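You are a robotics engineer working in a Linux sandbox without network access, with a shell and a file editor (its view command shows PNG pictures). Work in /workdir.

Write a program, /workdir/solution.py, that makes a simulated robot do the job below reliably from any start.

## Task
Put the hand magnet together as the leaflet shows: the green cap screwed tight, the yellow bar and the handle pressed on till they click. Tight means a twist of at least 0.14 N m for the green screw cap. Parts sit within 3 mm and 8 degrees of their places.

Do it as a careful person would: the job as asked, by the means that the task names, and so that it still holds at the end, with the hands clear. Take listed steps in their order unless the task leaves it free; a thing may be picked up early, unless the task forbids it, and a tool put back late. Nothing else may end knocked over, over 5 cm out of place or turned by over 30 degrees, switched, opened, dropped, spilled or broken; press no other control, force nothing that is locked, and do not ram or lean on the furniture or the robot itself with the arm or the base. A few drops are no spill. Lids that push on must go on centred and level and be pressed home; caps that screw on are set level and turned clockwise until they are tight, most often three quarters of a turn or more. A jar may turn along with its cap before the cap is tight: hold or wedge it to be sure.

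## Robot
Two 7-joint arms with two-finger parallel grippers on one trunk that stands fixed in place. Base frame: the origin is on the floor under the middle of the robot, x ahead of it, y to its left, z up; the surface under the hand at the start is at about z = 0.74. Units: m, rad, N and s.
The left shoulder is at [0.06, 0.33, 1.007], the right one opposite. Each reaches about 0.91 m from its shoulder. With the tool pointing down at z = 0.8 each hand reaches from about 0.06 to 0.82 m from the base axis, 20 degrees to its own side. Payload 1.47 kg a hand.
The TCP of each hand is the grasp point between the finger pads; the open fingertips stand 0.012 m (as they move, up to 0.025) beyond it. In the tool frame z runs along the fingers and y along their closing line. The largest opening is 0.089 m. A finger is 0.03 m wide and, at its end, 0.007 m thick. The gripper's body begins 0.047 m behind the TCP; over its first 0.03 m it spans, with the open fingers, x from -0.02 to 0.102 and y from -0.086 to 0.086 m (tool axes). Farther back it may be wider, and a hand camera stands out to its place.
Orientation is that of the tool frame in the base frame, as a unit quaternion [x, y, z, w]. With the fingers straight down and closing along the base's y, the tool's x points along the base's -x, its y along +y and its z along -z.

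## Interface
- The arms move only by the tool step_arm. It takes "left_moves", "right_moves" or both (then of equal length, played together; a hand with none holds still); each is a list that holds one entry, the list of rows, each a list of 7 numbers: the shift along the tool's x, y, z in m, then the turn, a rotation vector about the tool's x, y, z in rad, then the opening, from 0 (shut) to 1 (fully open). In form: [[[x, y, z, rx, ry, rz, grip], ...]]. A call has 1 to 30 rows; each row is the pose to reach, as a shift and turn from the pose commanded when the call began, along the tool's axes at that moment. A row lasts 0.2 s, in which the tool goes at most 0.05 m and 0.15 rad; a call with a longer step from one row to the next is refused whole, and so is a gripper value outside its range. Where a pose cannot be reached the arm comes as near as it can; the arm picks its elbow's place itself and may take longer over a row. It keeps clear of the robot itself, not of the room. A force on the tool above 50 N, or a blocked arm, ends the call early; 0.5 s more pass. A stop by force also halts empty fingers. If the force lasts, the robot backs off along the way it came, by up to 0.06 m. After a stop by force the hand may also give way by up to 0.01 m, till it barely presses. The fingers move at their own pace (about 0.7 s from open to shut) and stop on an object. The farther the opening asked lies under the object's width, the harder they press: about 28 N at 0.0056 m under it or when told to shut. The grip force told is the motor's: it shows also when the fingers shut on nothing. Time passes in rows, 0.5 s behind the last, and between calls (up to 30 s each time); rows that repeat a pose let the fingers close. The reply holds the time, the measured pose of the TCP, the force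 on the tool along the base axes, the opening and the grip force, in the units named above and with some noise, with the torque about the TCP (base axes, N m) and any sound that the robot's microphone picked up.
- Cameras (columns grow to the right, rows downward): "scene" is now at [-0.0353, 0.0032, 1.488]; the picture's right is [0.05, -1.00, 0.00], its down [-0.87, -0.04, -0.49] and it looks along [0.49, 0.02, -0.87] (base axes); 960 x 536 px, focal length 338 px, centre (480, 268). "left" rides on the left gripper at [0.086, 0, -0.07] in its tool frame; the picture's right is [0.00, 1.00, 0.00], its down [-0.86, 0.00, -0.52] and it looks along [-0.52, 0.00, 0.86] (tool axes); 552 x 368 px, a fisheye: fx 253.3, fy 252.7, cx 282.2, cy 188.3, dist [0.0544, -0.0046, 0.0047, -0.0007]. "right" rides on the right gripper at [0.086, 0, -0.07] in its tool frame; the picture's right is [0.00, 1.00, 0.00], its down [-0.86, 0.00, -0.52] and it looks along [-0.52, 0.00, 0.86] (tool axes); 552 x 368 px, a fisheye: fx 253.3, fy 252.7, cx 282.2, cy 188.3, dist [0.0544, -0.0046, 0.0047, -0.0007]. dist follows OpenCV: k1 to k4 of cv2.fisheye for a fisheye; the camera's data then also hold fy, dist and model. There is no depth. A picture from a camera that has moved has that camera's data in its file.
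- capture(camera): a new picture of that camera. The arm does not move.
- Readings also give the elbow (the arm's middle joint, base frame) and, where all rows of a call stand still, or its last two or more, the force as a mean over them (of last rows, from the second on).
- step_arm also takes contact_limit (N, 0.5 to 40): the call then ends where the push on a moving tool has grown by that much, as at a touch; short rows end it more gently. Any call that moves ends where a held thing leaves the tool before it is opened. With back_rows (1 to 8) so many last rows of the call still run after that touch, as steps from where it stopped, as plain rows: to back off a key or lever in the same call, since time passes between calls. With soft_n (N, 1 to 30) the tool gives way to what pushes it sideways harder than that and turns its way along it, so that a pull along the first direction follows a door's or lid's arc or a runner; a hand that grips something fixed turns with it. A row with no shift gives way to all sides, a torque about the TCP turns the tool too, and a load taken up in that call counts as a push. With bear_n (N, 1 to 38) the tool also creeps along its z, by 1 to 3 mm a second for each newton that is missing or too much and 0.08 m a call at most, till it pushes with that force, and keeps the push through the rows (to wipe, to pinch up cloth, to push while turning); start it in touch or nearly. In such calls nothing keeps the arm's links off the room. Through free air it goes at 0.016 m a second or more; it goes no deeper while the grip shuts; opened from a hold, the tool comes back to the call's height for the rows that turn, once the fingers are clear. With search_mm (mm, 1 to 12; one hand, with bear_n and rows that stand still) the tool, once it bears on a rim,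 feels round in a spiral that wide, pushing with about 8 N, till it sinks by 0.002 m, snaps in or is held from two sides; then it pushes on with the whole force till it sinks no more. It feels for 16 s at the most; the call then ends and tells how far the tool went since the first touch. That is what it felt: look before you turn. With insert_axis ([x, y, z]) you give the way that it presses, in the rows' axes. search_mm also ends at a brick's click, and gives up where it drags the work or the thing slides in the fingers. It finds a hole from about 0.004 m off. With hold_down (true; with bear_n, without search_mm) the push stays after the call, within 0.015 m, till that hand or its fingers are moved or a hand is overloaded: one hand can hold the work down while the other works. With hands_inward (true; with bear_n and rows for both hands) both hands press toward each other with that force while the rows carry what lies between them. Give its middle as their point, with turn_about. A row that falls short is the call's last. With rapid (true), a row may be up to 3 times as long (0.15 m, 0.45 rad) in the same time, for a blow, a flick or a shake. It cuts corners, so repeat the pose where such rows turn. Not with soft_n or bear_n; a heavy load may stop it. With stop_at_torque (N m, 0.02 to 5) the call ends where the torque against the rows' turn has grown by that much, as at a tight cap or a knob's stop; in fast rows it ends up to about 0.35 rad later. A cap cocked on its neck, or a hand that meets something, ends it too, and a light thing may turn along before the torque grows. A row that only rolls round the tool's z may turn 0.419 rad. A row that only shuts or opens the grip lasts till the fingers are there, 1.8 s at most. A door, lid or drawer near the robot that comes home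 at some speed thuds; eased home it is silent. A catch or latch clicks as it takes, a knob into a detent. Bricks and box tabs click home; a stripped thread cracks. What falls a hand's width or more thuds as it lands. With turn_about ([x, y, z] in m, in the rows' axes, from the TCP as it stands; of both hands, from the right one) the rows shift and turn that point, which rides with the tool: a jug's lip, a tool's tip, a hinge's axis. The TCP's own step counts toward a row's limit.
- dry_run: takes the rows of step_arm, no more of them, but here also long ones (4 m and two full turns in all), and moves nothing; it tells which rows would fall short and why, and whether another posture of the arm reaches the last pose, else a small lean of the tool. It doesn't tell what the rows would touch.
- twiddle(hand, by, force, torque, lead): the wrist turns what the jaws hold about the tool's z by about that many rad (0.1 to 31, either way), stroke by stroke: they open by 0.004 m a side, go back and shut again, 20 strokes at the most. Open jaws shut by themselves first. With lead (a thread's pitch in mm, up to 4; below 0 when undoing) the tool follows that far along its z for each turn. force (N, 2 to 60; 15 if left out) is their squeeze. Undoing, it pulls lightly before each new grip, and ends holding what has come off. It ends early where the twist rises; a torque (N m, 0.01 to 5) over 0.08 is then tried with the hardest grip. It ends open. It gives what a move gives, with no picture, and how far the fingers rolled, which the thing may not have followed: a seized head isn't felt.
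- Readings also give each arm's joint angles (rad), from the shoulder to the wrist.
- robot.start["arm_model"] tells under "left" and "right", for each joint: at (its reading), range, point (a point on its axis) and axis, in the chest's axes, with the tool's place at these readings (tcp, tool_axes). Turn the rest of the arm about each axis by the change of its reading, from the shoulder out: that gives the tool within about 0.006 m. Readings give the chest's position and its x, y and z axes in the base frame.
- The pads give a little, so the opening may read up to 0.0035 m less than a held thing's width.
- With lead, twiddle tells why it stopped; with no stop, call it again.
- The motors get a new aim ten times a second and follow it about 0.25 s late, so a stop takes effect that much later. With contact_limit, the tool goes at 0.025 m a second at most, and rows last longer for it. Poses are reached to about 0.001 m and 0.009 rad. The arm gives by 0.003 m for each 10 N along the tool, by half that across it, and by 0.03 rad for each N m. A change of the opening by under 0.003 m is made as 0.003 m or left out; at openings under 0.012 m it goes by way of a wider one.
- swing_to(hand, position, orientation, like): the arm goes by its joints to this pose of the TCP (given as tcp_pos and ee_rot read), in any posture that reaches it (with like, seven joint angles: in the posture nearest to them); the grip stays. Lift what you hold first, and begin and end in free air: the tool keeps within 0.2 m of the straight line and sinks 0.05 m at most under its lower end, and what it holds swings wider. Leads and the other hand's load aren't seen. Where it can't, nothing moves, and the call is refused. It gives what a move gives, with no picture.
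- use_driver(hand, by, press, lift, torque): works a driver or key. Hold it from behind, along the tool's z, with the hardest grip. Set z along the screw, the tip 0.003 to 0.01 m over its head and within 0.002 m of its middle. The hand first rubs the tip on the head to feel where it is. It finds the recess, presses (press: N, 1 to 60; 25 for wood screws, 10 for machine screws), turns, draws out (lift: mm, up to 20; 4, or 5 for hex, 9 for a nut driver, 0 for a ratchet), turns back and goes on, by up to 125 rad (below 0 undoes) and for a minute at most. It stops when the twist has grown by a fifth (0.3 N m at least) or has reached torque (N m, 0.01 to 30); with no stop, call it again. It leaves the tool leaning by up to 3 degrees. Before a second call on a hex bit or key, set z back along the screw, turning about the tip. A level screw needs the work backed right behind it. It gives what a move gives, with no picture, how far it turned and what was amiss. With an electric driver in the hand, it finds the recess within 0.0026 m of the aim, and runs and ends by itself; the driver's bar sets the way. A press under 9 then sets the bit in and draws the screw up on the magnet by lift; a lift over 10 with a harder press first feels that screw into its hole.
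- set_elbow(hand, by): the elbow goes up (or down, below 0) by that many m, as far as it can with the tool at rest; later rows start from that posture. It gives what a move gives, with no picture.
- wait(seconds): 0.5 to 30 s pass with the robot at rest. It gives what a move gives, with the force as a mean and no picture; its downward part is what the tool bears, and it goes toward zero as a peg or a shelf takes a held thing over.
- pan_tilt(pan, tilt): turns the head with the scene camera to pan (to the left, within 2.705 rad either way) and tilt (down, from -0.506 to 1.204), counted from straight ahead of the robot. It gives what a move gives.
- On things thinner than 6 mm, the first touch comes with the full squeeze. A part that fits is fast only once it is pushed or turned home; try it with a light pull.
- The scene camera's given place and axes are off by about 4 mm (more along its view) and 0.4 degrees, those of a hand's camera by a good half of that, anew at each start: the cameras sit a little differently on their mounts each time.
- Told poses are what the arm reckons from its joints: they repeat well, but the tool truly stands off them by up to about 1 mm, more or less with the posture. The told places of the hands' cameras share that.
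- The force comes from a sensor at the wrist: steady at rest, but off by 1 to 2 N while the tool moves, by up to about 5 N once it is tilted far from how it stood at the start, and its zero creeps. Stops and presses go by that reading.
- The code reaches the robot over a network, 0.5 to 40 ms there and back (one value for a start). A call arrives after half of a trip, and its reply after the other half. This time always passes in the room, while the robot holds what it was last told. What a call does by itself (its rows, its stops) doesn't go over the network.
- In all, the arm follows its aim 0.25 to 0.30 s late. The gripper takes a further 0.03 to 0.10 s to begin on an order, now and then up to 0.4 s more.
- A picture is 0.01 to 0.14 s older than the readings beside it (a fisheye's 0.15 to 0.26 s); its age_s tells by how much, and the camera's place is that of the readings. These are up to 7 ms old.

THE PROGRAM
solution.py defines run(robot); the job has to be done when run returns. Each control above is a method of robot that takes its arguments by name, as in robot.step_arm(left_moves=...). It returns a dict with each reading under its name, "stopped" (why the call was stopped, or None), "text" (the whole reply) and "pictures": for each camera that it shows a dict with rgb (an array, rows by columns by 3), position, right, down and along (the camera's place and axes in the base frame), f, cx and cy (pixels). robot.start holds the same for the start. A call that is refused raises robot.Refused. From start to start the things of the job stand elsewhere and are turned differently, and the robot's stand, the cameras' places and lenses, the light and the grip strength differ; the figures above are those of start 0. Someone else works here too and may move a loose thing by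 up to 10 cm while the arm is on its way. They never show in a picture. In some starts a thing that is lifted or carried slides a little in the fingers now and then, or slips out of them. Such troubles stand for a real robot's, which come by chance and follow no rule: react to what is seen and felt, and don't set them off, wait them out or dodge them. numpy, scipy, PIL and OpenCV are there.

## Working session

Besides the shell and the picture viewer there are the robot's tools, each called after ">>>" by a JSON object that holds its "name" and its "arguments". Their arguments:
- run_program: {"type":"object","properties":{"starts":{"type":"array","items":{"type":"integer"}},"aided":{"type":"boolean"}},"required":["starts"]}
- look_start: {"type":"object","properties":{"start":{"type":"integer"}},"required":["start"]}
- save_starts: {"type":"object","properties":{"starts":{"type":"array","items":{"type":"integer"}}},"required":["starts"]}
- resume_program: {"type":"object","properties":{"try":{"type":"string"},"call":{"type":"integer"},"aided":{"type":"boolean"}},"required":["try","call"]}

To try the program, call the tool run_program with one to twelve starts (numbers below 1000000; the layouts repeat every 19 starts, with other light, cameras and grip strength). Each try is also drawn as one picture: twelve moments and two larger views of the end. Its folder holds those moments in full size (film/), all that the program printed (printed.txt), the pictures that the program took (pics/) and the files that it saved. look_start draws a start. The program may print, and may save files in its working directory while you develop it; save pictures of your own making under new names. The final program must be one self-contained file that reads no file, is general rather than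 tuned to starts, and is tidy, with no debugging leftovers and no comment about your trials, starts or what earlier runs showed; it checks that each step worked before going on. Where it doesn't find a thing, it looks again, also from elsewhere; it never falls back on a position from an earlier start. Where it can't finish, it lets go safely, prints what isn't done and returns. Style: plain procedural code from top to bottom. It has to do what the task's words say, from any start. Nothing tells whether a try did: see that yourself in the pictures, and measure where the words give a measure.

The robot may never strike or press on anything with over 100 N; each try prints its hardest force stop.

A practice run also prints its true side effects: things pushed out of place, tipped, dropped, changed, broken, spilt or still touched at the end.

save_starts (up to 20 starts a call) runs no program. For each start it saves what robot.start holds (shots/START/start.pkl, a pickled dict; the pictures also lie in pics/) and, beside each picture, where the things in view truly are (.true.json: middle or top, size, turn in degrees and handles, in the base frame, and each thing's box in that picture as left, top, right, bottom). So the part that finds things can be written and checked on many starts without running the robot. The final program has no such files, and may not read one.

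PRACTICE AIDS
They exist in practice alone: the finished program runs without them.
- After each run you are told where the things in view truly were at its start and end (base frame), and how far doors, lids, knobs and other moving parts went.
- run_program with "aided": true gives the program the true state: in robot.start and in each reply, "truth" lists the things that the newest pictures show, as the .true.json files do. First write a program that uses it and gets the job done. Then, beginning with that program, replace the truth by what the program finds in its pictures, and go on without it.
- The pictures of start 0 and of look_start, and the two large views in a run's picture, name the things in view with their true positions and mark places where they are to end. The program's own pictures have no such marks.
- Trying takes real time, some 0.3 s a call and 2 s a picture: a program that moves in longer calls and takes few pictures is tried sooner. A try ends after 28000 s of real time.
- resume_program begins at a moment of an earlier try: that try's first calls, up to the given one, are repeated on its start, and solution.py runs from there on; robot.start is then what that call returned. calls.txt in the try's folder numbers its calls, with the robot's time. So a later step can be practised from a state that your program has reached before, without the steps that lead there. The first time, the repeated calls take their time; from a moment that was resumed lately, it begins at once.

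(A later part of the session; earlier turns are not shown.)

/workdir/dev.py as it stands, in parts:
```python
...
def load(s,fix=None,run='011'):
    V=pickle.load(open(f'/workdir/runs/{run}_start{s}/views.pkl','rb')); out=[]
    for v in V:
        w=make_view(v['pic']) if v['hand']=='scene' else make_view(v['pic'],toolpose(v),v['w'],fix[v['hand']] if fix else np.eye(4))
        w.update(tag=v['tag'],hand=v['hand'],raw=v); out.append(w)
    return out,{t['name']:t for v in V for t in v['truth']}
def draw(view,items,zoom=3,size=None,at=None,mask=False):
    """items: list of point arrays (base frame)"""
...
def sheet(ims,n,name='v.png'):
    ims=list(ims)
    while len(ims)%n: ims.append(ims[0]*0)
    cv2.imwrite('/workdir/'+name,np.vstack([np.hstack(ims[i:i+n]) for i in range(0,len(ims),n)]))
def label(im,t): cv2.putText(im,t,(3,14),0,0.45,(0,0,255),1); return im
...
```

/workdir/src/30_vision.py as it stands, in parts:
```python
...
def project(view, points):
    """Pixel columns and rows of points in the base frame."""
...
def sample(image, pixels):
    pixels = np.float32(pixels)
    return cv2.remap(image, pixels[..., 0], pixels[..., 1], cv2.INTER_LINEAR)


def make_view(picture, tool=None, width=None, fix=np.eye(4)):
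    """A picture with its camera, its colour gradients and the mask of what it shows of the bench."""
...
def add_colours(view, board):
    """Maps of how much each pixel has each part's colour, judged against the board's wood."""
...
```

>>> {"name": "run_program", "arguments": {"starts": [30,31,38,39,40,41,42,43,44,45,46,47], "aided": true}}

```text
start 30: the program ran to its end; ended at 610 s after 361 calls; force stops 0; side effects: none; picture: runs/019_start30/film.png
truly, at the start (base frame, m): brass pull rod middle [0.438, 0.291, 0.751], turned 173.0 degrees; ring magnet middle [0.446, 0.13, 0.755], turned 104.0 degrees; buffer ring middle [0.366, -0.191, 0.753], turned -147.0 degrees; return spring middle [0.314, 0.135, 0.765], turned 59.0 degrees; green screw cap middle [0.299, 0.012, 0.757], turned 75.0 degrees; yellow release bar middle [0.271, -0.216, 0.751], turned 61.0 degrees; bow handle middle [0.33, -0.34, 0.764], turned -138.0 degrees; magnet can middle [0.44, -0.07, 0.782], turned -90.0 degrees; magnet work board middle [0.41, -0.07, 0.754], turned -90.0 degrees; hand magnet leaflet middle [0.661, -0.14, 0.873], turned -91.0 degrees
truly, at the end (base frame, m): green screw cap middle [0.441, -0.07, 0.811], turned 85.0 degrees; yellow release bar middle [0.442, -0.07, 0.86], turned -90.0 degrees; bow handle middle [0.441, -0.069, 0.862], turned 90.0 degrees; bright steel tab middle [0.575, -0.531, 0.764], turned -90.0 degrees; black plastic sleeve middle [0.575, -0.567, 0.761], turned -90.0 degrees; rusty reject tab middle [0.575, -0.603, 0.764], turned -90.0 degrees; bright steel tab middle [0.575, -0.639, 0.764], turned -90.0 degrees

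start 31: the program ran to its end; ended at 732 s after 430 calls; force stops 0; side effects: none; picture: runs/019_start31/film.png
truly, at the start (base frame, m): brass pull rod middle [0.51, -0.001, 0.801], turned 103.0 degrees; ring magnet middle [0.377, 0.236, 0.751], turned -3.0 degrees; buffer ring middle [0.539, 0.349, 0.753], turned -80.0 degrees; return spring middle [0.413, 0.038, 0.765], turned 0.0 degrees; green screw cap middle [0.566, -0.096, 0.757], turned 97.0 degrees; yellow release bar middle [0.36, 0.073, 0.748], turned -3.0 degrees; bow handle middle [0.411, -0.151, 0.764], turned -102.0 degrees; magnet can middle [0.54, 0.08, 0.782], turned -90.0 degrees; magnet work board middle [0.51, 0.08, 0.754], turned -90.0 degrees
truly, at the end (base frame, m): brass pull rod middle [0.542, 0.08, 0.807], turned 108.0 degrees; green screw cap middle [0.542, 0.081, 0.811], turned 98.0 degrees; yellow release bar middle [0.542, 0.08, 0.86], turned 90.0 degrees; bow handle middle [0.542, 0.081, 0.862], turned 90.0 degrees

start 38: the program ran to its end; ended at 542 s after 314 calls; force stops 0; side effects: none; picture: runs/019_start38/film.png
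truly, at the start (base frame, m): brass pull rod middle [0.381, -0.059, 0.801], turned 48.0 degrees; ring magnet middle [0.27, 0.191, 0.746], turned -127.0 degrees; buffer ring middle [0.343, 0.323, 0.753], turned -99.0 degrees; return spring middle [0.397, 0.21, 0.765], turned -88.0 degrees; green screw cap middle [0.467, -0.111, 0.757], turned 12.0 degrees; yellow release bar middle [0.313, -0.111, 0.757], turned -170.0 degrees; bow handle middle [0.382, -0.213, 0.764], turned -139.0 degrees; magnet can middle [0.44, 0.08, 0.782], turned -90.0 degrees; magnet work board middle [0.41, 0.08, 0.754], turned -90.0 degrees; hand magnet leaflet middle [0.712, 0.159, 0.873], turned -100.0 degrees; black plastic sleeve middle [0.575, -0.417, 0.761], turned -90.0 degrees; black plastic sleeve middle [0.625, -0.399, 0.761], turned -90.0 degrees; rusty reject tab middle [0.575, -0.453, 0.764], turned -90.0 degrees
truly, at the end (base frame, m): green screw cap middle [0.442, 0.081, 0.811], turned 8.0 degrees; yellow release bar middle [0.442, 0.08, 0.86], turned 90.0 degrees; bow handle middle [0.442, 0.081, 0.862], turned 90.0 degrees; bright steel tab middle [0.575, -0.489, 0.764], turned -90.0 degrees; rusty reject tab middle [0.575, -0.453, 0.764], turned -90.0 degrees

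start 39: the program ran to its end; ended at 1226 s after 708 calls; force stops 0; side effects: none; picture: runs/019_start39/film.png
truly, at the start (base frame, m): brass pull rod middle [0.253, 0.193, 0.745], turned -144.0 degrees; ring magnet middle [0.41, 0.321, 0.755], turned 16.0 degrees; buffer ring middle [0.506, 0.304, 0.753], turned -158.0 degrees; return spring middle [0.477, 0.186, 0.765], turned -144.0 degrees; green screw cap middle [0.336, 0.024, 0.756], turned 44.0 degrees; yellow release bar middle [0.361, -0.126, 0.757], turned -109.0 degrees; bow handle middle [0.501, -0.076, 0.769], turned -171.0 degrees; magnet can middle [0.49, 0.08, 0.782], turned -90.0 degrees; magnet work board middle [0.46, 0.08, 0.754], turned -90.0 degrees; hand magnet leaflet middle [0.768, -0.006, 0.873], turned -102.0 degrees
truly, at the end (base frame, m): brass pull rod middle [0.49, 0.081, 0.807], turned -106.0 degrees; ring magnet middle [0.489, 0.08, 0.764], turned -16.0 degrees; buffer ring middle [0.49, 0.081, 0.774], turned 132.0 degrees; return spring middle [0.477, 0.186, 0.765], turned -144.0 degrees; green screw cap middle [0.336, 0.024, 0.756], turned 44.0 degrees; yellow release bar middle [0.361, -0.126, 0.757], turned -109.0 degrees; bow handle middle [0.501, -0.076, 0.769], turned -171.0 degrees
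Not done: buffer, spring, cap, bar, handle (the buffer is nowhere to be seen).

start 40: the program ran to its end; ended at 568 s after 336 calls; force stops 0; side effects: none; picture: runs/019_start40/film.png
truly, at the start (base frame, m): brass pull rod middle [0.375, 0.147, 0.801], turned -105.0 degrees; ring magnet middle [0.401, 0.32, 0.755], turned 69.0 degrees; buffer ring middle [0.25, 0.041, 0.744], turned -24.0 degrees; return spring middle [0.456, 0.024, 0.765], turned -22.0 degrees; green screw cap middle [0.463, -0.126, 0.757], turned -75.0 degrees; yellow release bar middle [0.312, 0.213, 0.757], turned 59.0 degrees; bow handle middle [0.366, -0.05, 0.769], turned 107.0 degrees; magnet can middle [0.44, 0.08, 0.782], turned -90.0 degrees; magnet work board middle [0.41, 0.08, 0.754], turned -90.0 degrees; hand magnet leaflet middle [0.724, 0.057, 0.873], turned -77.0 degrees; black plastic sleeve middle [0.575, -0.417, 0.761], turned -90.0 degrees; black plastic sleeve middle [0.625, -0.399, 0.761], turned -90.0 degrees
truly, at the end (base frame, m): brass pull rod middle [0.442, 0.08, 0.807], turned -111.0 degrees; green screw cap middle [0.442, 0.081, 0.811], turned -74.0 degrees; yellow release bar middle [0.442, 0.08, 0.86], turned 90.0 degrees; bow handle middle [0.442, 0.081, 0.862], turned 90.0 degrees; bright steel tab middle [0.575, -0.489, 0.764], turned -90.0 degrees; rusty reject tab middle [0.575, -0.453, 0.764], turned -90.0 degrees; blue pack middle [0.58, -0.62, 0.755], turned -90.0 degrees

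start 41: the program ran to its end; ended at 576 s after 335 calls; force stops 0; side effects: none; picture: runs/019_start41/film.png
truly, at the start (base frame, m): brass pull rod middle [0.369, 0.4, 0.752], turned -171.0 degrees; ring magnet middle [0.467, 0.277, 0.755], turned 70.0 degrees; buffer ring middle [0.37, 0.099, 0.753], turned 165.0 degrees; return spring middle [0.467, -0.032, 0.765], turned 142.0 degrees; green screw cap middle [0.332, 0.006, 0.757], turned -106.0 degrees; yellow release bar middle [0.274, -0.09, 0.748], turned 102.0 degrees; bow handle middle [0.45, -0.219, 0.764], turned 10.0 degrees; magnet can middle [0.44, 0.03, 0.782], turned -90.0 degrees; magnet work board middle [0.41, 0.03, 0.754], turned -90.0 degrees; hand magnet leaflet middle [0.686, -0.026, 0.873], turned -98.0 degrees
truly, at the end (base frame, m): brass pull rod middle [0.442, 0.031, 0.807], turned 108.0 degrees; green screw cap middle [0.442, 0.03, 0.811], turned -99.0 degrees; yellow release bar middle [0.442, 0.031, 0.86], turned 90.0 degrees; bow handle middle [0.442, 0.03, 0.862], turned 90.0 degrees; bright steel tab middle [0.575, -0.539, 0.764], turned -90.0 degrees; rusty reject tab middle [0.575, -0.503, 0.764], turned -90.0 degrees; black plastic sleeve middle [0.575, -0.467, 0.761], turned -90.0 degrees

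start 42: the program ran to its end; ended at 528 s after 311 calls; force stops 0; side effects: none; picture: runs/019_start42/film.png
truly, at the start (base frame, m): brass pull rod middle [0.464, -0.089, 0.801], turned 161.0 degrees; ring magnet middle [0.386, 0.029, 0.754], turned -62.0 degrees; buffer ring middle [0.355, 0.213, 0.744], turned 175.0 degrees; return spring middle [0.519, -0.059, 0.765], turned 54.0 degrees; green screw cap middle [0.569, -0.176, 0.757], turned -117.0 degrees; yellow release bar middle [0.375, -0.127, 0.748], turned 87.0 degrees; bow handle middle [0.489, 0.14, 0.77], turned 89.0 degrees; magnet can middle [0.54, 0.03, 0.782], turned -90.0 degrees; magnet work board middle [0.51, 0.03, 0.754], turned -90.0 degrees; hand magnet leaflet middle [0.771, 0.106, 0.873], turned -92.0 degrees
truly, at the end (base frame, m): brass pull rod middle [0.542, 0.032, 0.807], turned 165.0 degrees; ring magnet middle [0.542, 0.032, 0.764], turned -11.0 degrees; buffer ring middle [0.542, 0.032, 0.774], turned 169.0 degrees; return spring middle [0.543, 0.031, 0.795], turned 33.0 degrees; green screw cap middle [0.542, 0.032, 0.811], turned -130.0 degrees; yellow release bar middle [0.542, 0.032, 0.86], turned 90.0 degrees; bow handle middle [0.542, 0.032, 0.862], turned 90.0 degrees

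start 43: the program ran to its end; ended at 670 s after 412 calls; force stops 0; side effects: none; picture: runs/019_start43/film.png
truly, at the start (base frame, m): brass pull rod middle [0.422, 0.105, 0.801], turned 38.0 degrees; ring magnet middle [0.419, 0.299, 0.755], turned 132.0 degrees; buffer ring middle [0.248, 0.18, 0.744], turned 143.0 degrees; return spring middle [0.267, -0.121, 0.748], turned 91.0 degrees; green screw cap middle [0.286, 0.059, 0.756], turned 15.0 degrees; yellow release bar middle [0.262, -0.042, 0.748], turned 23.0 degrees; bow handle middle [0.438, -0.141, 0.771], turned -97.0 degrees; magnet can middle [0.44, 0.03, 0.782], turned -90.0 degrees; magnet work board middle [0.41, 0.03, 0.754], turned -90.0 degrees; hand magnet leaflet middle [0.714, -0.011, 0.873], turned -76.0 degrees
truly, at the end (base frame, m): brass pull rod middle [0.442, 0.031, 0.807], turned 24.0 degrees; green screw cap middle [0.442, 0.03, 0.811], turned -8.0 degrees; yellow release bar middle [0.442, 0.031, 0.86], turned 90.0 degrees; bow handle middle [0.442, 0.03, 0.862], turned 90.0 degrees; bright steel tab middle [0.575, -0.539, 0.764], turned -90.0 degrees; rusty reject tab middle [0.575, -0.503, 0.764], turned -90.0 degrees; black plastic sleeve middle [0.575, -0.467, 0.761], turned -90.0 degrees

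start 44: the program ran to its end; ended at 539 s after 327 calls; force stops 0; side effects: none; picture: runs/019_start44/film.png
truly, at the start (base frame, m): brass pull rod middle [0.474, -0.225, 0.801], turned 92.0 degrees; ring magnet middle [0.425, 0.038, 0.755], turned -90.0 degrees; buffer ring middle [0.507, 0.027, 0.753], turned -108.0 degrees; return spring middle [0.534, 0.08, 0.765], turned -98.0 degrees; green screw cap middle [0.547, -0.295, 0.757], turned 121.0 degrees; yellow release bar middle [0.455, -0.094, 0.757], turned 100.0 degrees; bow handle middle [0.437, -0.314, 0.765], turned 4.0 degrees; magnet can middle [0.54, -0.07, 0.782], turned -90.0 degrees; black plastic sleeve middle [0.675, -0.567, 0.761], turned -90.0 degrees; magnet work board middle [0.51, -0.07, 0.754], turned -90.0 degrees; bright steel tab middle [0.675, -0.639, 0.764], turned -90.0 degrees; black plastic sleeve middle [0.725, -0.621, 0.761], turned -90.0 degrees
truly, at the end (base frame, m): brass pull rod middle [0.543, -0.069, 0.807], turned 101.0 degrees; ring magnet middle [0.542, -0.07, 0.764], turned -112.0 degrees; buffer ring middle [0.543, -0.069, 0.774], turned -116.0 degrees; return spring middle [0.544, -0.068, 0.795], turned -82.0 degrees; green screw cap middle [0.542, -0.069, 0.811], turned 114.0 degrees; yellow release bar middle [0.543, -0.069, 0.86], turned 90.0 degrees; bow handle middle [0.542, -0.069, 0.862], turned 90.0 degrees

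start 45: the program ran to its end; ended at 598 s after 358 calls; force stops 0; side effects: none; picture: runs/019_start45/film.png
truly, at the start (base frame, m): brass pull rod middle [0.377, 0.006, 0.801], turned 180.0 degrees; ring magnet middle [0.375, 0.096, 0.755], turned 58.0 degrees; buffer ring middle [0.409, -0.054, 0.753], turned 78.0 degrees; return spring middle [0.367, 0.186, 0.765], turned 156.0 degrees; green screw cap middle [0.52, -0.14, 0.757], turned -90.0 degrees; yellow release bar middle [0.315, -0.142, 0.748], turned -165.0 degrees; bow handle middle [0.434, -0.127, 0.769], turned 124.0 degrees; magnet can middle [0.49, -0.02, 0.782], turned -90.0 degrees; magnet work board middle [0.46, -0.02, 0.754], turned -90.0 degrees
truly, at the end (base frame, m): brass pull rod middle [0.492, -0.019, 0.807], turned 165.0 degrees; green screw cap middle [0.492, -0.018, 0.811], turned 158.0 degrees; yellow release bar middle [0.492, -0.019, 0.86], turned -90.0 degrees; bow handle middle [0.492, -0.018, 0.862], turned 91.0 degrees

start 46: the program ran to its end; ended at 627 s after 368 calls; force stops 0; side effects: none; picture: runs/019_start46/film.png
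truly, at the start (base frame, m): brass pull rod middle [0.353, -0.016, 0.801], turned -12.0 degrees; ring magnet middle [0.392, 0.14, 0.755], turned 120.0 degrees; buffer ring middle [0.336, -0.206, 0.752], turned -81.0 degrees; return spring middle [0.393, 0.21, 0.765], turned 180.0 degrees; green screw cap middle [0.492, -0.11, 0.757], turned 71.0 degrees; yellow release bar middle [0.478, 0.045, 0.757], turned 9.0 degrees; bow handle middle [0.414, -0.281, 0.767], turned 50.0 degrees; magnet can middle [0.49, -0.02, 0.782], turned -90.0 degrees; magnet work board middle [0.46, -0.02, 0.754], turned -90.0 degrees; hand magnet leaflet middle [0.781, -0.04, 0.873], turned -106.0 degrees; bright steel tab middle [0.625, -0.481, 0.764], turned -90.0 degrees; black plastic sleeve middle [0.625, -0.517, 0.761], turned -90.0 degrees; rusty reject tab middle [0.625, -0.553, 0.764], turned -90.0 degrees; black plastic sleeve middle [0.675, -0.499, 0.761], turned -90.0 degrees; bright steel tab middle [0.675, -0.535, 0.764], turned -90.0 degrees; bright steel tab middle [0.625, -0.589, 0.764], turned -90.0 degrees
truly, at the end (base frame, m): brass pull rod middle [0.492, -0.019, 0.807], turned -31.0 degrees; green screw cap middle [0.492, -0.019, 0.811], turned 163.0 degrees; yellow release bar middle [0.492, -0.019, 0.86], turned 90.0 degrees; bow handle middle [0.492, -0.019, 0.862], turned -90.0 degrees

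start 47: the program ran to its end; ended at 501 s after 296 calls; force stops 0; side effects: none; picture: runs/019_start47/film.png
truly, at the start (base frame, m): brass pull rod middle [0.531, 0.441, 0.751], turned 178.0 degrees; ring magnet middle [0.476, 0.019, 0.755], turned -19.0 degrees; buffer ring middle [0.599, 0.137, 0.753], turned -90.0 degrees; return spring middle [0.386, -0.031, 0.756], turned -40.0 degrees; green screw cap middle [0.621, -0.103, 0.757], turned -114.0 degrees; yellow release bar middle [0.473, -0.057, 0.757], turned 93.0 degrees; bow handle middle [0.44, -0.162, 0.764], turned -34.0 degrees; magnet can middle [0.59, 0.08, 0.782], turned -90.0 degrees; magnet work board middle [0.56, 0.08, 0.754], turned -90.0 degrees
truly, at the end (base frame, m): brass pull rod middle [0.593, 0.083, 0.807], turned 163.0 degrees; ring magnet middle [0.593, 0.084, 0.764], turned -17.0 degrees; buffer ring middle [0.593, 0.083, 0.774], turned 165.0 degrees; return spring middle [0.593, 0.082, 0.795], turned -93.0 degrees; green screw cap middle [0.593, 0.082, 0.811], turned -135.0 degrees; yellow release bar middle [0.593, 0.083, 0.86], turned 90.0 degrees; bow handle middle [0.593, 0.083, 0.862], turned 91.0 degrees
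```

```bash
cd /workdir && cp -r src src_019 && python digest.py 019
```

```text
--- 30 layout 11
   s:cap.77 s:han.68 s:rod.66 s:bar.77 s:mag.86 s:buf.92 s:spr.61
   ROD@37 [l 53/45] hand0.49/0.64 t788 sit.51
   MAGNET@67 [l 0/0] STOP(in row 5 (left hand): the held thing left the tool; the commanded pose) LOST s:mag.81 [l 0/0] there.03 s:mag.77 [l 0/0] t827 ring1.0/0.0/-1.65
   BUFFER@137 [r 0/0] t827 ring1.0/0.0/-1.17
   SPRING@164 [r 0/0] hand0.43/0.43 t826 sit.64
   CAP@190 [r 0/0] t807 sit.73 cap815.4/0.6 TQ cap811.8/1.2
   BAR@251 [l 8/75] hand0.55/0.67 replan1 REFUSED t851 sit.61 h-89 h-0 SNAP17
   HANDLE@309 [l 8/90] hand0.25/0.56 t807 sit.68 h61 h-1 SNAP31 END872s
--- 31 layout 12
   s:cap.83 s:han.23 s:rod.85 s:bar.69 s:mag.85 s:buf.78 s:spr.73
   ROD@37 s:han.66 s:han.67 [l 0/0] t789 sit.55
   MAGNET@94 [l 3/15] t827 ring1.0/0.0/-1.81
   BUFFER@120 [l 0/0] t826 ring1.0/0.0/-0.76
   SPRING@146 [l 0/0] t826 sit.64
   CAP@172 [r 0/0] t807 sit.71 cap815.8/0.8 TQ cap811.7/0.8
   BAR@236 [l 0/90 aside] s:bar.67 [l 0/90] there.03 s:bar.64 [l 0/90 aside] s:bar.68 [l 0/90] t851 sit.57 h-30 h0 SNAP17
   HANDLE@382 [l 8/100] t806 sit.63 h-31 h0 SNAP24 END944s
--- 38 layout 0
   s:cap.79 s:han.65 s:rod.82 s:bar.58 s:mag.78 s:buf.78 s:spr.58
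   ROD@36 [l 0/0] t788 sit.49
   MAGNET@64 [r 0/0] t827 ring1.0/0.0/-1.30
   BUFFER@92 [l 0/0] t826 ring1.0/0.0/-0.48
   SPRING@119 [l 0/0] there.40 t827 sit.66
   CAP@145 [r 0/0] t811 sit.62 cap814.6/1.1 TQ cap810.4/1.7
   BAR@208 [l 0/90] t851 sit.59 h90 h0 SNAP24
   HANDLE@261 [l 3/100] t807 sit.67 h43 h1 SNAP31 END803s
--- 39 layout 1
   s:cap.77 s:han.71 s:rod.70 s:bar.64 s:mag.80 s:buf.81 s:spr.55
   ROD@37 [r 14/120 aside] s:rod.54 [l 53/45] hand0.46/0.64 replan2 t789 sit.48
   MAGNET@98 [l 0/0] t826 ring1.0/0.0/-0.77
   BUFFER@123 [l 0/0] t826 ring1.0/0.0/-0.47 s:buf.22 s:buf.37 s:buf.40 s:buf.19 s:buf.46 s:buf.48 s:buf.27 s:buf.31 s:buf.28 s:buf.43 s:buf.20 s:buf.19 s:buf.58 [l 11/60] there.08 s:buf.14 s:buf.35 s:buf.31 s:buf.15 s:buf.16 s:buf.32 s:buf.29 s:buf.18 s:buf.38 s:buf.44 s:buf.13 s:buf.46 [l 23/45] there.07 s:buf.32 s:buf.34 s:buf.46 s:buf.17 s:buf.26 s:buf.48 s:buf.28 s:buf.43 s:buf.45 s:buf.31 s:buf.23 s:buf.15 s:buf.38 s:buf.29 RuntimeError: END1106s
--- 40 layout 2
   s:cap.81 s:han.68 s:rod.79 s:bar.62 s:mag.85 s:buf.81 s:spr.73
   ROD@36 [l 0/0] t789 sit.54
   MAGNET@64 [l 0/0] STOP(in row 5 (left hand): the held thing left the tool; the commanded pose) LOST s:mag.86 [l 0/0] t826 ring1.0/0.0/-1.74
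   BUFFER@115 [r 0/0] t826 ring1.0/0.0/-0.65
   SPRING@143 [l 0/0] t827 sit.53
   CAP@172 [r 0/0] t807 sit.71 cap815.1/1.0 TQ cap811.4/0.6
   BAR@235 [l 15/75] t850 sit.65 h-59 h0 SNAP24
   HANDLE@284 [l 3/100] hand0.47/0.55 t806 sit.69 h46 h1 SNAP24 END827s
--- 41 layout 3
   s:cap.80 s:han.53 s:rod.68 s:bar.67 s:mag.85 s:buf.77 s:spr.63
   ROD@37 [l 52/45] hand0.54/0.65 t789 sit.45
   MAGNET@66 [l 0/0] t826 ring1.0/0.0/-1.26
   BUFFER@91 [l 0/0] there.05 s:buf.82 [l 0/0] t827 ring1.0/0.0/-0.45
   SPRING@141 [r 0/0] hand0.43/0.43 t825 sit.57
   CAP@170 [l 0/0] t807 sit.71 cap814.9/0.8 TQ cap811./0.8
   BAR@234 [r 15/75] t850 sit.59 h-89 h-1 SNAP24
   HANDLE@285 [r 18/90] t806 sit.66 h-61 h-0 SNAP24 END810s
--- 42 layout 4
   s:cap.83 s:han.64 s:rod.86 s:bar.69 s:mag.89 s:buf.75 s:spr.71
   ROD@36 [r 0/0] t788 sit.59
   MAGNET@61 [l 11/15] t826 ring1.0/0.0/-1.48
   BUFFER@89 [l 0/0] t826 ring1.0/0.0/-0.45
   SPRING@114 [l 0/0] t826 sit.69
   CAP@140 [r 0/0] t845 t811 sit.70 cap814.8/0.3 TQ cap810.9/0.2
   BAR@211 [r 15/75] t849 sit.62 h15 h0 SNAP24
   HANDLE@260 [r 1/100] t806 sit.70 h-15 h0 SNAP31 END803s
--- 43 layout 5
   s:cap.78 s:han.72 s:rod.84 s:bar.66 s:mag.90 s:buf.79 s:spr.62
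   ROD@37 [l 0/0] t789 sit.50
   MAGNET@65 [l 0/0] t827 ring1.0/0.0/-1.54
   BUFFER@90 [r 0/0] t826 ring1.0/0.0/-0.51
   SPRING@118 [r 15/75] t826 sit.70
   CAP@146 [l 8/15] s:cap.78 [l 1/15] hand0.23/0.71 replan2 t806 sit.74 cap814.9/0.8 TQ cap811.1/0.5
   BAR@240 [l 0/90 aside] s:bar.63 [r 0/90] t858 t858 t857 t859 t858 t858 t852 sit.60 h-90 h-0 SNAP17
   HANDLE@360 [r 15/90] t806 sit.65 h-59 h0 SNAP31 END921s
--- 44 layout 6
   s:cap.81 s:han.55 s:rod.81 s:bar.60 s:mag.85 s:buf.84 s:spr.70
   ROD@39 [r 0/0] t788 sit.45
   MAGNET@64 [r 0/0] t826 ring1.0/0.0/-1.19
   BUFFER@89 [r 0/0] t827 ring1.0/0.0/-0.47
   SPRING@114 [r 0/0] t827 sit.60
   CAP@140 [r 0/0] there.10 s:cap.77 [r 0/0] t807 sit.67 cap814.2/1.6 TQ cap810.5/1.1
   BAR@222 [r 15/105] t856 goal.35 t851 sit.64 h15 h1 SNAP24
   HANDLE@277 [r 17/90] t806 sit.66 h30 h0 SNAP31 END824s
--- 45 layout 7
   s:cap.75 s:han.61 s:rod.76 s:bar.59 s:mag.85 s:buf.81 s:spr.71
   ROD@37 [r 0/0] t789 sit.46
   MAGNET@62 [l 0/0] t826 ring1.0/0.0/-2.13
   BUFFER@90 [r 0/0] t826 ring1.0/0.0/-0.93
   SPRING@118 [l 0/0] t827 sit.60
   CAP@146 [r 0/0] goal.38 t812 sit.67 cap815.3/0.8 TQ cap811.2/1.2
   BAR@209 [l 0/90 aside] s:bar.68 [l 0/90] t856 t856 t851 sit.68 h-90 h0 SNAP24
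   HANDLE@305 [r 15/100] goal.31 t806 sit.60 h-46 h-1 SNAP24 END876s
--- 46 layout 8
   s:cap.80 s:han.60 s:rod.84 s:bar.70 s:mag.86 s:buf.83 s:spr.68
   ROD@37 [r 0/0] STOP(in row 4 (right hand): the held thing left the tool; the commanded pos) LOST s:rod.80 [r 0/0] t789 sit.50
   MAGNET@86 [l 0/0] t827 ring1.0/0.0/-1.56
   BUFFER@114 [l 21/15] t826 ring1.0/0.0/-0.72
   SPRING@139 [l 0/0] t826 sit.62
   CAP@165 [r 0/0] t807 sit.67 cap814.5/0.3 TQ cap810.4/0.5
   BAR@229 [r 0/90 aside] s:bar.63 [l 0/90] t851 sit.66 h90 h0 SNAP17
   HANDLE@309 [r 14/90] hand0.40/0.55 t819 hand0.40/0.55 t807 sit.65 h78 h-1 SNAP24 END875s
--- 47 layout 9
   s:cap.77 s:han.58 s:rod.70 s:bar.62 s:mag.82 s:buf.81 s:spr.54
   ROD@37 [l 53/45] t789 sit.53
   MAGNET@67 [l 0/0] goal.33 t826 ring1.0/0.0/-2.27
   BUFFER@92 [l 0/0] t827 ring1.0/0.0/-0.91
   SPRING@117 [l 0/0] t826 sit.58
   CAP@143 [r 0/0] t813 sit.66 cap814.6/0.2 TQ cap810.5/0.3
   BAR@207 [r 0/90] t849 sit.59 h15 h1 SNAP17
   HANDLE@255 [r 8/100] goal.33 t805 sit.67 h-1 SNAP31 END820s
```

```bash
cd /workdir && grep -v "^  view \|^    #" runs/019_start39/log.txt | cut -c1-220 | head -90
```

```text
search 0.77 cap [336.3  24.3 755.3] tilt 16.2 yaw -89.4 ERR [ 0.3  0.3 -0.7] true tilt 17 yaw 44.0
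search 0.71 handle [501.4 -76.8 769. ] tilt 102.7 yaw -170.9 ERR [ 0.4 -0.8 -0. ] true tilt 103 yaw -171.0
search 0.70 rod [253.8 193.4 745. ] tilt 106.5 yaw -89.9 ERR [0.8 0.4 0. ] true tilt 106 yaw -144.0
search 0.64 bar [ 361.3 -126.6  756.7] tilt 90.0 yaw -110.0 ERR [ 0.3 -0.6 -0.3] true tilt 90 yaw -109.0
search 0.80 magnet [411.7 320.  756. ] tilt 0.0 yaw -153.4 ERR [ 1.7 -1.   1. ] true tilt 0 yaw 16.0
search 0.81 buffer [507.4 302.7 754.3] tilt 0.0 yaw -55.4 ERR [ 1.4 -1.3  1.3] true tilt 0 yaw -158.0
search 0.55 spring [478.3 185.8 767.4] tilt 0.0 yaw -130.3 ERR [ 1.3 -0.2  2.4] true tilt 0 yaw -144.0
===== rod after call 37 real 174s
PLAN rod right merit 15.0 pick lean 14 place lean 120 cam up -0.87 heading -999 open 0.024 depth 12.0 aside -0.0 hold 0.082 low 0.810 [1.04 0.57 0.15 1.79 0.17 0.89 1.05] None
there 0.69 rod [254.2 193.4 745. ] tilt 106.4 yaw -89.9 ERR [ 1.2  0.4 -0. ] true tilt 106 yaw -144.0
there 0.58 rod [252.1 192.8 744.4] tilt 106.3 yaw -89.9 ERR [-0.9 -0.2 -0.6] true tilt 106 yaw -144.0
search 0.54 rod [438.5 225.1 761.9] tilt 98.2 yaw -174.2 ERR [ 2.5 -0.9  1.9] true tilt 99 yaw 43.0
PLAN rod left merit 17.2 pick lean 53 place lean 45 cam up -0.71 heading 150 open 0.024 depth 5.8 aside -12.0 hold 0.082 low 0.756 [-0.21  0.24 -0.16  2.44  1.07  1.14 -2.66] [ 0.86  0.33  0.02  1.86 -0.75  1.36 -0.89]
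neighbour buffer 0.68
neighbour spring 0.58
there 0.49 rod [437.9 225.4 762.3] tilt 98.3 yaw -174.2 ERR [ 1.9 -0.6  2.3] true tilt 99 yaw 43.0
neighbour spring 0.67
there 0.56 rod [437.7 225.3 762.3] tilt 98.3 yaw -174.1 ERR [ 1.7 -0.7  2.3] true tilt 99 yaw 43.0
in hand rod [0.46 0.64] [-6.3 -0.4  3.5][ 0.1 -1.4 -0.1]
held rod [493.4  82.5 890.7] tilt 1.7 yaw 150.0 ERR [2.4 0.5 0.7] true tilt 4 yaw -107.0
NOTE replan2
in hand rod [0.66 0.66] [ 0.1 -0.1  0. ][-0.  0.  0.]
held rod [490.4  79.8 889.5] tilt 0.3 yaw 150.1 ERR [2.4 0.8 0.5] true tilt 2 yaw -107.0
goal 0.52 can [490.8  79.5 781.5] tilt 0.0 yaw -0.2 ERR [ 0.8 -0.5 -0.5] true tilt 0 yaw -90.0
thread rod 0.0 0.0 foot 0.7892 low 0.7580
sitting 0.48 rod [490.   80.2 806.8] tilt 0.8 yaw 149.8 ERR [ 0.  -0.8 -0.2] true tilt 0 yaw -107.0
===== magnet after call 98 real 295s
PLAN magnet left merit 20.1 pick lean 0 place lean 0 cam up -0.00 heading 180 open 0.054 depth 5.3 aside -0.0 hold 0.006 low 0.814 [ 0.13 -0.12 -0.11  2.65 -0.02  0.61 -0.01] [ 0.52  0.14  0.01  2.   -0.    1.   -0.  ]
neighbour buffer 0.74
neighbour spring 0.57
there 0.75 magnet [411.3 320.2 755. ] tilt 0.0 yaw -153.4 ERR [ 1.3 -0.8 -0. ] true tilt 0 yaw 16.0
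neighbour buffer 0.64
there 0.58 magnet [411.5 320.1 755. ] tilt 0.0 yaw -153.4 ERR [ 1.5 -0.9  0. ] true tilt 0 yaw 16.0
in hand magnet [0.61 0.61] [-0.3  0.4  0.3][-0.   0.3 -0. ]
held magnet [488.1  79.6 905.5] tilt 0.2 yaw 179.7 ERR [ 1.1 -0.4  0.5] true tilt 0 yaw -12.0
goal 0.43 rod [490.4  80.1 807. ] tilt 0.0 yaw 149.8 ERR [ 0.4 -0.9 -0. ] true tilt 0 yaw -107.0
thread magnet 0.0 0.0 foot 0.8267 low 0.8140
sitting 0.14 magnet [490.4  80.6 763.8] tilt 0.1 yaw 179.8 ERR [ 1.4 -0.4 -0.2] true tilt 0 yaw -16.0
ring magnet 1.0 0.0 -0.7657877
===== buffer after call 123 real 332s
PLAN buffer left merit 19.6 pick lean 0 place lean 0 cam up -0.00 heading 240 open 0.044 depth 3.7 aside -0.0 hold 0.005 low 0.814 [ 0.16  0.16 -0.1   2.31  0.03  0.67  0.65] [ 0.52  0.15  0.01  2.01 -0.    0.98 -0.  ]
there 0.71 buffer [509.  303.  754.2] tilt 0.0 yaw -55.4 ERR [ 3.  -1.   1.2] true tilt 0 yaw -158.0
there 0.65 buffer [508.6 302.7 753.4] tilt 0.0 yaw -55.4 ERR [ 2.6 -1.3  0.4] true tilt 0 yaw -158.0
in hand buffer [0.51 0.51] [-0.2  0.6 -0. ][ 0.   0.5 -0. ]
held buffer [490.6  80.9 896.7] tilt 0.4 yaw -120.0 ERR [ 1.6 -1.1  0.7] true tilt 0 yaw 136.0
goal 0.63 rod [490.7  80.4 807. ] tilt 0.0 yaw 149.8 ERR [ 0.7 -0.6 -0. ] true tilt 0 yaw -106.0
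thread buffer 0.0 0.0 foot 0.8268 low 0.8125
sitting 0.34 buffer [491.1  79.2 775.2] tilt 0.1 yaw -120.2 ERR [ 1.1 -1.8  1.2] true tilt 0 yaw 132.0
ring buffer 1.0 0.0 -0.4714186
search 0.22 buffer [250.3 -59.5 754.5] tilt 43.1 yaw -107.2 ERR [-239.7 -140.5  -19.5] true tilt 0 yaw 132.0
search 0.37 buffer [ 260.8 -267.6  753.3] tilt 114.5 yaw 83.7 ERR [-229.2 -348.6  -20.7] true tilt 0 yaw 132.0
search 0.40 buffer [272.3 506.7 756. ] tilt 52.0 yaw -12.3 ERR [-217.7  425.7  -18. ] true tilt 0 yaw 132.0
search 0.19 buffer [586.3 -98.8 762.2] tilt 50.6 yaw -74.1 ERR [  96.3 -179.8  -11.8] true tilt 0 yaw 132.0
search 0.46 buffer [ 488.4 -190.2  765.8] tilt 111.5 yaw 98.9 ERR [  -1.6 -271.2   -8.2] true tilt 0 yaw 132.0
search 0.48 buffer [273.  362.6 747.7] tilt 20.1 yaw 61.6 ERR [-217.   281.6  -26.3] true tilt 0 yaw 132.0
search 0.27 buffer [237.7 278.  743. ] tilt 40.4 yaw -105.1 ERR [-252.3  197.   -31. ] true tilt 0 yaw 132.0
search 0.31 buffer [234.9 283.5 741.2] tilt 140.2 yaw 84.9 ERR [-255.1  202.5  -32.8] true tilt 0 yaw 132.0
search 0.28 buffer [341.7 -26.2 759.7] tilt 119.1 yaw 88.1 ERR [-148.3 -107.2  -14.3] true tilt 0 yaw 132.0
search 0.43 buffer [268.9 523.9 750.3] tilt 46.7 yaw -29.3 ERR [-221.1  442.9  -23.7] true tilt 0 yaw 132.0
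search 0.20 buffer [ 258.7 -330.5  751.9] tilt 126.0 yaw 78.2 ERR [-231.3 -411.5  -22.1] true tilt 0 yaw 132.0
search 0.19 buffer [587.  -95.9 762.3] tilt 52.9 yaw -167.5 ERR [  97.  -176.9  -11.7] true tilt 0 yaw 132.0
search 0.58 buffer [266.6 441.4 750.3] tilt 49.0 yaw -91.5 ERR [-223.4  360.4  -23.7] true tilt 0 yaw 132.0
PLAN buffer left merit 18.5 pick lean 11 place lean 60 cam up 0.87 heading 150 open 0.044 depth 6.4 aside 0.0 hold 0.005 low 0.828 [-0.24 -0.36 -0.19  2.86 -0.2   0.82  2.86] [ 0.95  0.48 -0.    1.81 -0.91  1.51  2.38]
there 0.08 buffer [258.9 443.1 750.3] tilt 49.0 yaw -91.5 ERR [-231.1  362.1  -23.7] true tilt 0 yaw 132.0
search 0.14 buffer [335.1 103.6 758. ] tilt 64.3 yaw 75.5 ERR [-154.9   22.6  -16. ] true tilt 0 yaw 132.0
search 0.35 buffer [ 261.1 -278.7  752.9] tilt 113.1 yaw 87.7 ERR [-228.9 -359.7  -21.1] true tilt 0 yaw 132.0
search 0.31 buffer [267.1 523.2 748.4] tilt 47.5 yaw -32.0 ERR [-222.9  442.2  -25.6] true tilt 0 yaw 132.0
search 0.15 buffer [ 263.9 -253.   752.3] tilt 123.4 yaw 90.7 ERR [-226.1 -334.   -21.7] true tilt 0 yaw 132.0
search 0.16 buffer [587.  -34.7 763. ] tilt 92.5 yaw 164.2 ERR [  97.  -115.7  -11. ] true tilt 0 yaw 132.0
search 0.32 buffer [242.7 -53.4 756.6] tilt 89.5 yaw -33.6 ERR [-247.3 -134.4  -17.4] true tilt 0 yaw 132.0
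search 0.29 buffer [235.7 276.7 742.1] tilt 140.9 yaw 78.2 ERR [-254.3  195.7  -31.9] true tilt 0 yaw 132.0
search 0.18 buffer [ 570.4 -183.7  760.7] tilt 54.7 yaw 77.2 ERR [  80.4 -264.7  -13.3] true tilt 0 yaw 132.0
search 0.38 buffer [ 261.8 -262.   756.1] tilt 115.5 yaw 86.8 ERR [-228.2 -343.   -17.9] true tilt 0 yaw 132.0
search 0.44 buffer [272.4 526.4 755. ] tilt 38.8 yaw -22.0 ERR [-217.6  445.4  -19. ] true tilt 0 yaw 132.0
search 0.13 buffer [ 265.2 -281.6  754.2] tilt 124.1 yaw 91.3 ERR [-224.8 -362.6  -19.8] true tilt 0 yaw 132.0
search 0.46 buffer [ 488.2 -189.4  765.3] tilt 67.9 yaw -77.1 ERR [  -1.8 -270.4   -8.7] true tilt 0 yaw 132.0
PLAN buffer left merit 19.8 pick lean 23 place lean 45 cam up 0.71 heading 150 open 0.044 depth 9.0 aside -0.0 hold 0.005 low 0.828 [ 1.01  0.73  0.01  1.48 -0.51  0.86 -1.58] [ 0.84  0.34  0.02  1.89 -0.77  1.32  2.26]
neighbour handle 0.55
neighbour bar 0.47
there 0.07 buffer [ 492.9 -189.2  765.3] tilt 67.9 yaw -77.1 ERR [   2.9 -270.2   -8.7] true tilt 0 yaw 132.0
search 0.32 buffer [ 233.8 -277.7  729.8] tilt 42.3 yaw -11.3 ERR [-256.2 -358.7  -44.2] true tilt 0 yaw 132.0
search 0.34 buffer [ 261.1 -278.4  753.8] tilt 113.2 yaw 87.2 ERR [-228.9 -359.4  -20.2] true tilt 0 yaw 132.0
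search 0.46 buffer [268.3 521.3 750.1] tilt 48.9 yaw -30.5 ERR [-221.7  440.3  -23.9] true tilt 0 yaw 132.0
search 0.17 buffer [ 588.6 -104.2  760. ] tilt 52.1 yaw -75.7 ERR [  98.6 -185.2  -14. ] true tilt 0 yaw 132.0
search 0.26 buffer [ 475.6 -179.8  754.9] tilt 17.7 yaw 24.2 ERR [ -14.4 -260.8  -19.1] true tilt 0 yaw 132.0
search 0.48 buffer [272.3 365.  746.6] tilt 21.2 yaw 63.1 ERR [-217.7  284.   -27.4] true tilt 0 yaw 132.0
search 0.28 buffer [237.7 281.9 743. ] tilt 40.0 yaw -112.3 ERR [-252.3  200.9  -31. ] true tilt 0 yaw 132.0
search 0.43 buffer [ 239.2 -326.2  734.1] tilt 132.7 yaw 86.4 ERR [-250.8 -407.2  -39.9] true tilt 0 yaw 132.0
search 0.45 buffer [329.6 -22.5 751.3] tilt 38.8 yaw 0.2 ERR [-160.4 -103.5  -22.7] true tilt 0 yaw 132.0
search 0.31 buffer [ 244.5 -386.3  752.8] tilt 48.3 yaw 127.7 ERR [-245.5 -467.3  -21.2] true tilt 0 yaw 132.0
```

```bash
cd /workdir && export OMP_NUM_THREADS=1 && cat vw.py; cat > t24.py <<'EOF'
from dev import *
import os
ims=[]
for d in sorted(glob.glob('runs/019_start*')):
    V=pickle.load(open(d+'/views.pkl','rb'))
    for nm in ('magnet','buffer'):
        v=[v for v in V if any(t.startswith('sitting') and n==nm for t,n,T in v['marks'])][0]
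        pic=dict(v['shot'][0],rgb=cv2.imdecode(v['shot'][0]['rgb'],1))
        w=make_view(pic,*v['shot'][1:]); w['pose']=v['pose']
        c=v['where']['can'][:3,3]+0.03*Z
        ims.append(label(draw(w,[],zoom=2.6,size=100,at=c),d[-2:]+nm))
sheet(ims,6)
EOF
python t24.py
```

```text
# vw.py RUN_startS idx [idx...] [z=zoom] -> v.png overlays of logged views
from dev import *
def getviews(run):
    V=pickle.load(open(f'/workdir/runs/{run}/views.pkl','rb'))
    for v in V:
        p=v['shot'][0]; v['shot']=(dict(p,rgb=cv2.imdecode(p['rgb'],1)),*v['shot'][1:])
    return V
def mk(v):
    w=make_view(*v['shot'],v['fix']); w['pose']=v['pose']; where.clear(); where.update(v['where']); add_colours(w,where['board']); return w
if __name__=='__main__':
    V=getviews(sys.argv[1]); ims=[]; crop=[int(a[2:]) for a in sys.argv if a.startswith('c=')]
    for i in [int(a) for a in sys.argv[2:] if '=' not in a]:
        v=V[i]; w=mk(v); items=[carry(T,in_sight(w,MODELS[n],T,bench(n))[0]) for tag,n,T in v['marks']]
        if crop: im=draw(w,items,zoom=520/crop[0],size=crop[0],at=None if sum(map(len,items)) else v['shot'][1][:3,3])
        else: im=draw(w,items+[carry(where['board'],in_sight(w,MODELS['board'],where['board'],bench('board')[1:])[0])],zoom=1.4)
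        ims.append(label(im,'%d '%i+' '.join(t+' '+n for t,n,_ in v['marks'])))
    sheet(ims,min(len(ims),3 if crop else 2))
```

View /workdir/v.png

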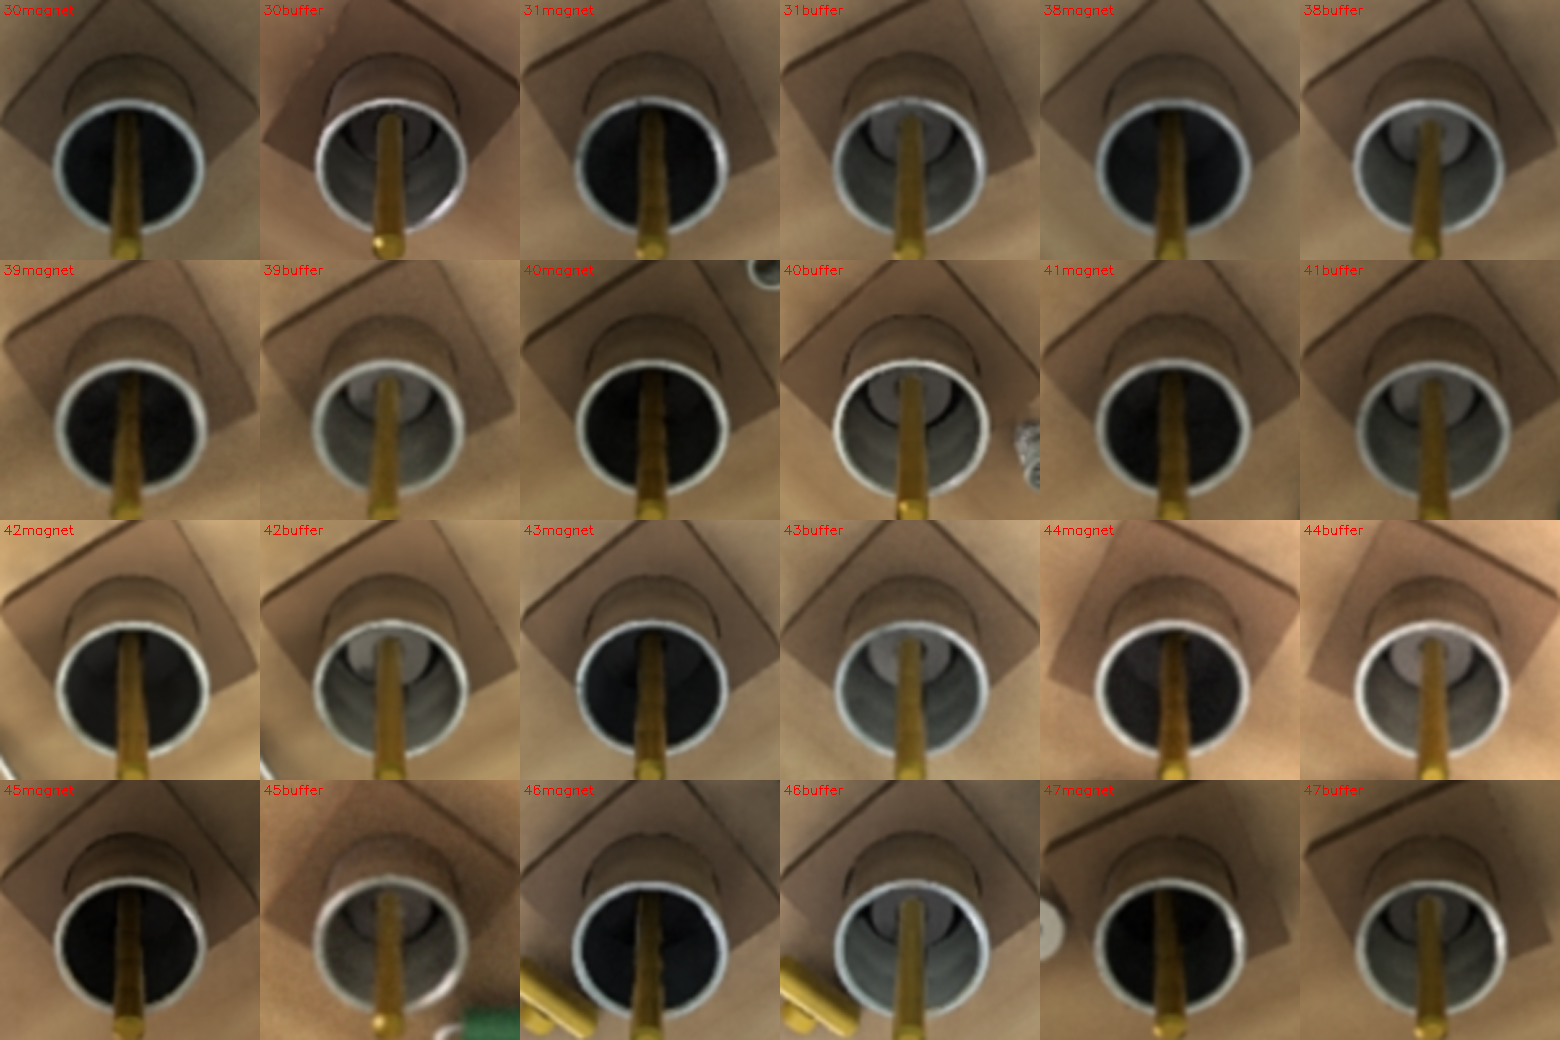

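```bash
cd /workdir && export OMP_NUM_THREADS=1 && cat > t25.py <<'EOF'
from dev import *
import os
ims=[]
for d in sorted(glob.glob('runs/01[689]_start*')):
    V=pickle.load(open(d+'/views.pkl','rb')); out=[]
    for nm in ('rod','magnet','buffer'):
        vs=[v for v in V if any(t.startswith('sitting') and n==nm for t,n,T in v['marks'])]
        if not vs: continue
        v=vs[-1]
        pic=dict(v['shot'][0],rgb=cv2.imdecode(v['shot'][0]['rgb'],1))
        w=make_view(pic,*v['shot'][1:]); w['pose']=v['pose']; add_colours(w,v['where']['board'])
        a=np.radians(np.arange(0,360,15)); pts=v['where']['can'][:3,3]+np.c_[0.013*np.cos(a),0.013*np.sin(a),0*a+0.062]
        out.append('%s y%.2f b%.2f'%(nm,np.median(sample(w['colours']['yellow'],project(w,pts)[None])),np.median(sample(w['colours']['brightness'],project(w,pts)[None]))))
    print(d[5:],*out)
EOF
python t25.py
```

```text
016_start19 rod y1.00 b-1.22 magnet y0.00 b-1.97 buffer y0.00 b-0.86
016_start20 rod y1.00 b-0.95 magnet y0.00 b-1.73 buffer y0.00 b-0.82
016_start21 rod y1.00 b-1.01 magnet y0.00 b-1.82 buffer y0.00 b-0.68
016_start22 rod y1.00 b-1.05 magnet y0.00 b-1.68 buffer y0.00 b-0.80
016_start23 rod y1.00 b-1.10 magnet y0.00 b-2.17 buffer y0.00 b-0.84
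016_start24 rod y1.00 b-0.92 magnet y0.00 b-1.67 buffer y0.00 b-0.84
016_start25 rod y1.00 b-0.91 magnet y0.00 b-1.72 buffer y0.00 b-0.78
016_start26 rod y1.00 b-0.91 magnet y0.00 b-1.70 buffer y0.00 b-0.81
016_start27 rod y1.00 b-0.94 magnet y0.00 b-1.73 buffer y0.00 b-0.67
016_start28 rod y1.00 b-1.04 magnet y0.00 b-1.77 buffer y0.00 b-0.76
018_start24 rod y0.78 b-1.03 magnet y0.00 b-1.68 buffer y0.00 b-0.89
018_start26 rod y1.00 b-0.96 magnet y0.00 b-1.75 buffer y0.00 b-0.80
018_start29 rod y1.00 b-1.00 magnet y0.00 b-1.91 buffer y0.00 b-0.81
018_start30 rod y1.00 b-0.97 magnet y0.00 b-1.85 buffer y0.00 b-0.83
018_start31 rod y1.00 b-1.05 magnet y0.00 b-1.99 buffer y0.00 b-0.84
018_start32 rod y1.00 b-0.97 magnet y0.00 b-1.76 buffer y0.00 b-0.73
018_start33 rod y0.94 b-0.95 magnet y0.00 b-1.88 buffer y0.00 b-0.72
018_start34 rod y1.00 b-0.94 magnet y0.00 b-1.83 buffer y0.00 b-0.71
018_start35 rod y1.00 b-1.01 magnet y0.00 b-1.88 buffer y0.00 b-0.71
018_start36 rod y1.00 b-0.94 magnet y0.00 b-1.64 buffer y0.00 b-0.70
018_start37 rod y1.00 b-0.89 magnet y0.00 b-1.67 buffer y0.00 b-0.71
019_start30 rod y1.00 b-1.03 magnet y0.00 b-1.86 buffer y0.00 b-0.88
019_start31 rod y1.00 b-1.06 magnet y0.00 b-2.00 buffer y0.00 b-0.89
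019_start38 rod y1.00 b-0.96 magnet y0.00 b-1.65 buffer y0.00 b-0.71
019_start39 rod y1.00 b-0.93 magnet y0.00 b-1.88 buffer y0.00 b-0.73
019_start40 rod y1.00 b-1.02 magnet y0.00 b-1.83 buffer y0.00 b-0.69
019_start41 rod y1.00 b-0.95 magnet y0.00 b-1.80 buffer y0.00 b-0.65
019_start42 rod y1.00 b-1.00 magnet y0.00 b-1.84 buffer y0.00 b-0.73
019_start43 rod y0.60 b-0.92 magnet y0.00 b-1.75 buffer y0.00 b-0.73
019_start44 rod y1.00 b-0.93 magnet y0.00 b-1.61 buffer y0.00 b-0.74
019_start45 rod y1.00 b-1.05 magnet y0.00 b-1.80 buffer y0.00 b-0.79
019_start46 rod y1.00 b-0.95 magnet y0.00 b-1.93 buffer y0.00 b-0.65
019_start47 rod y1.00 b-1.03 magnet y0.00 b-1.98 buffer y0.00 b-0.82
```

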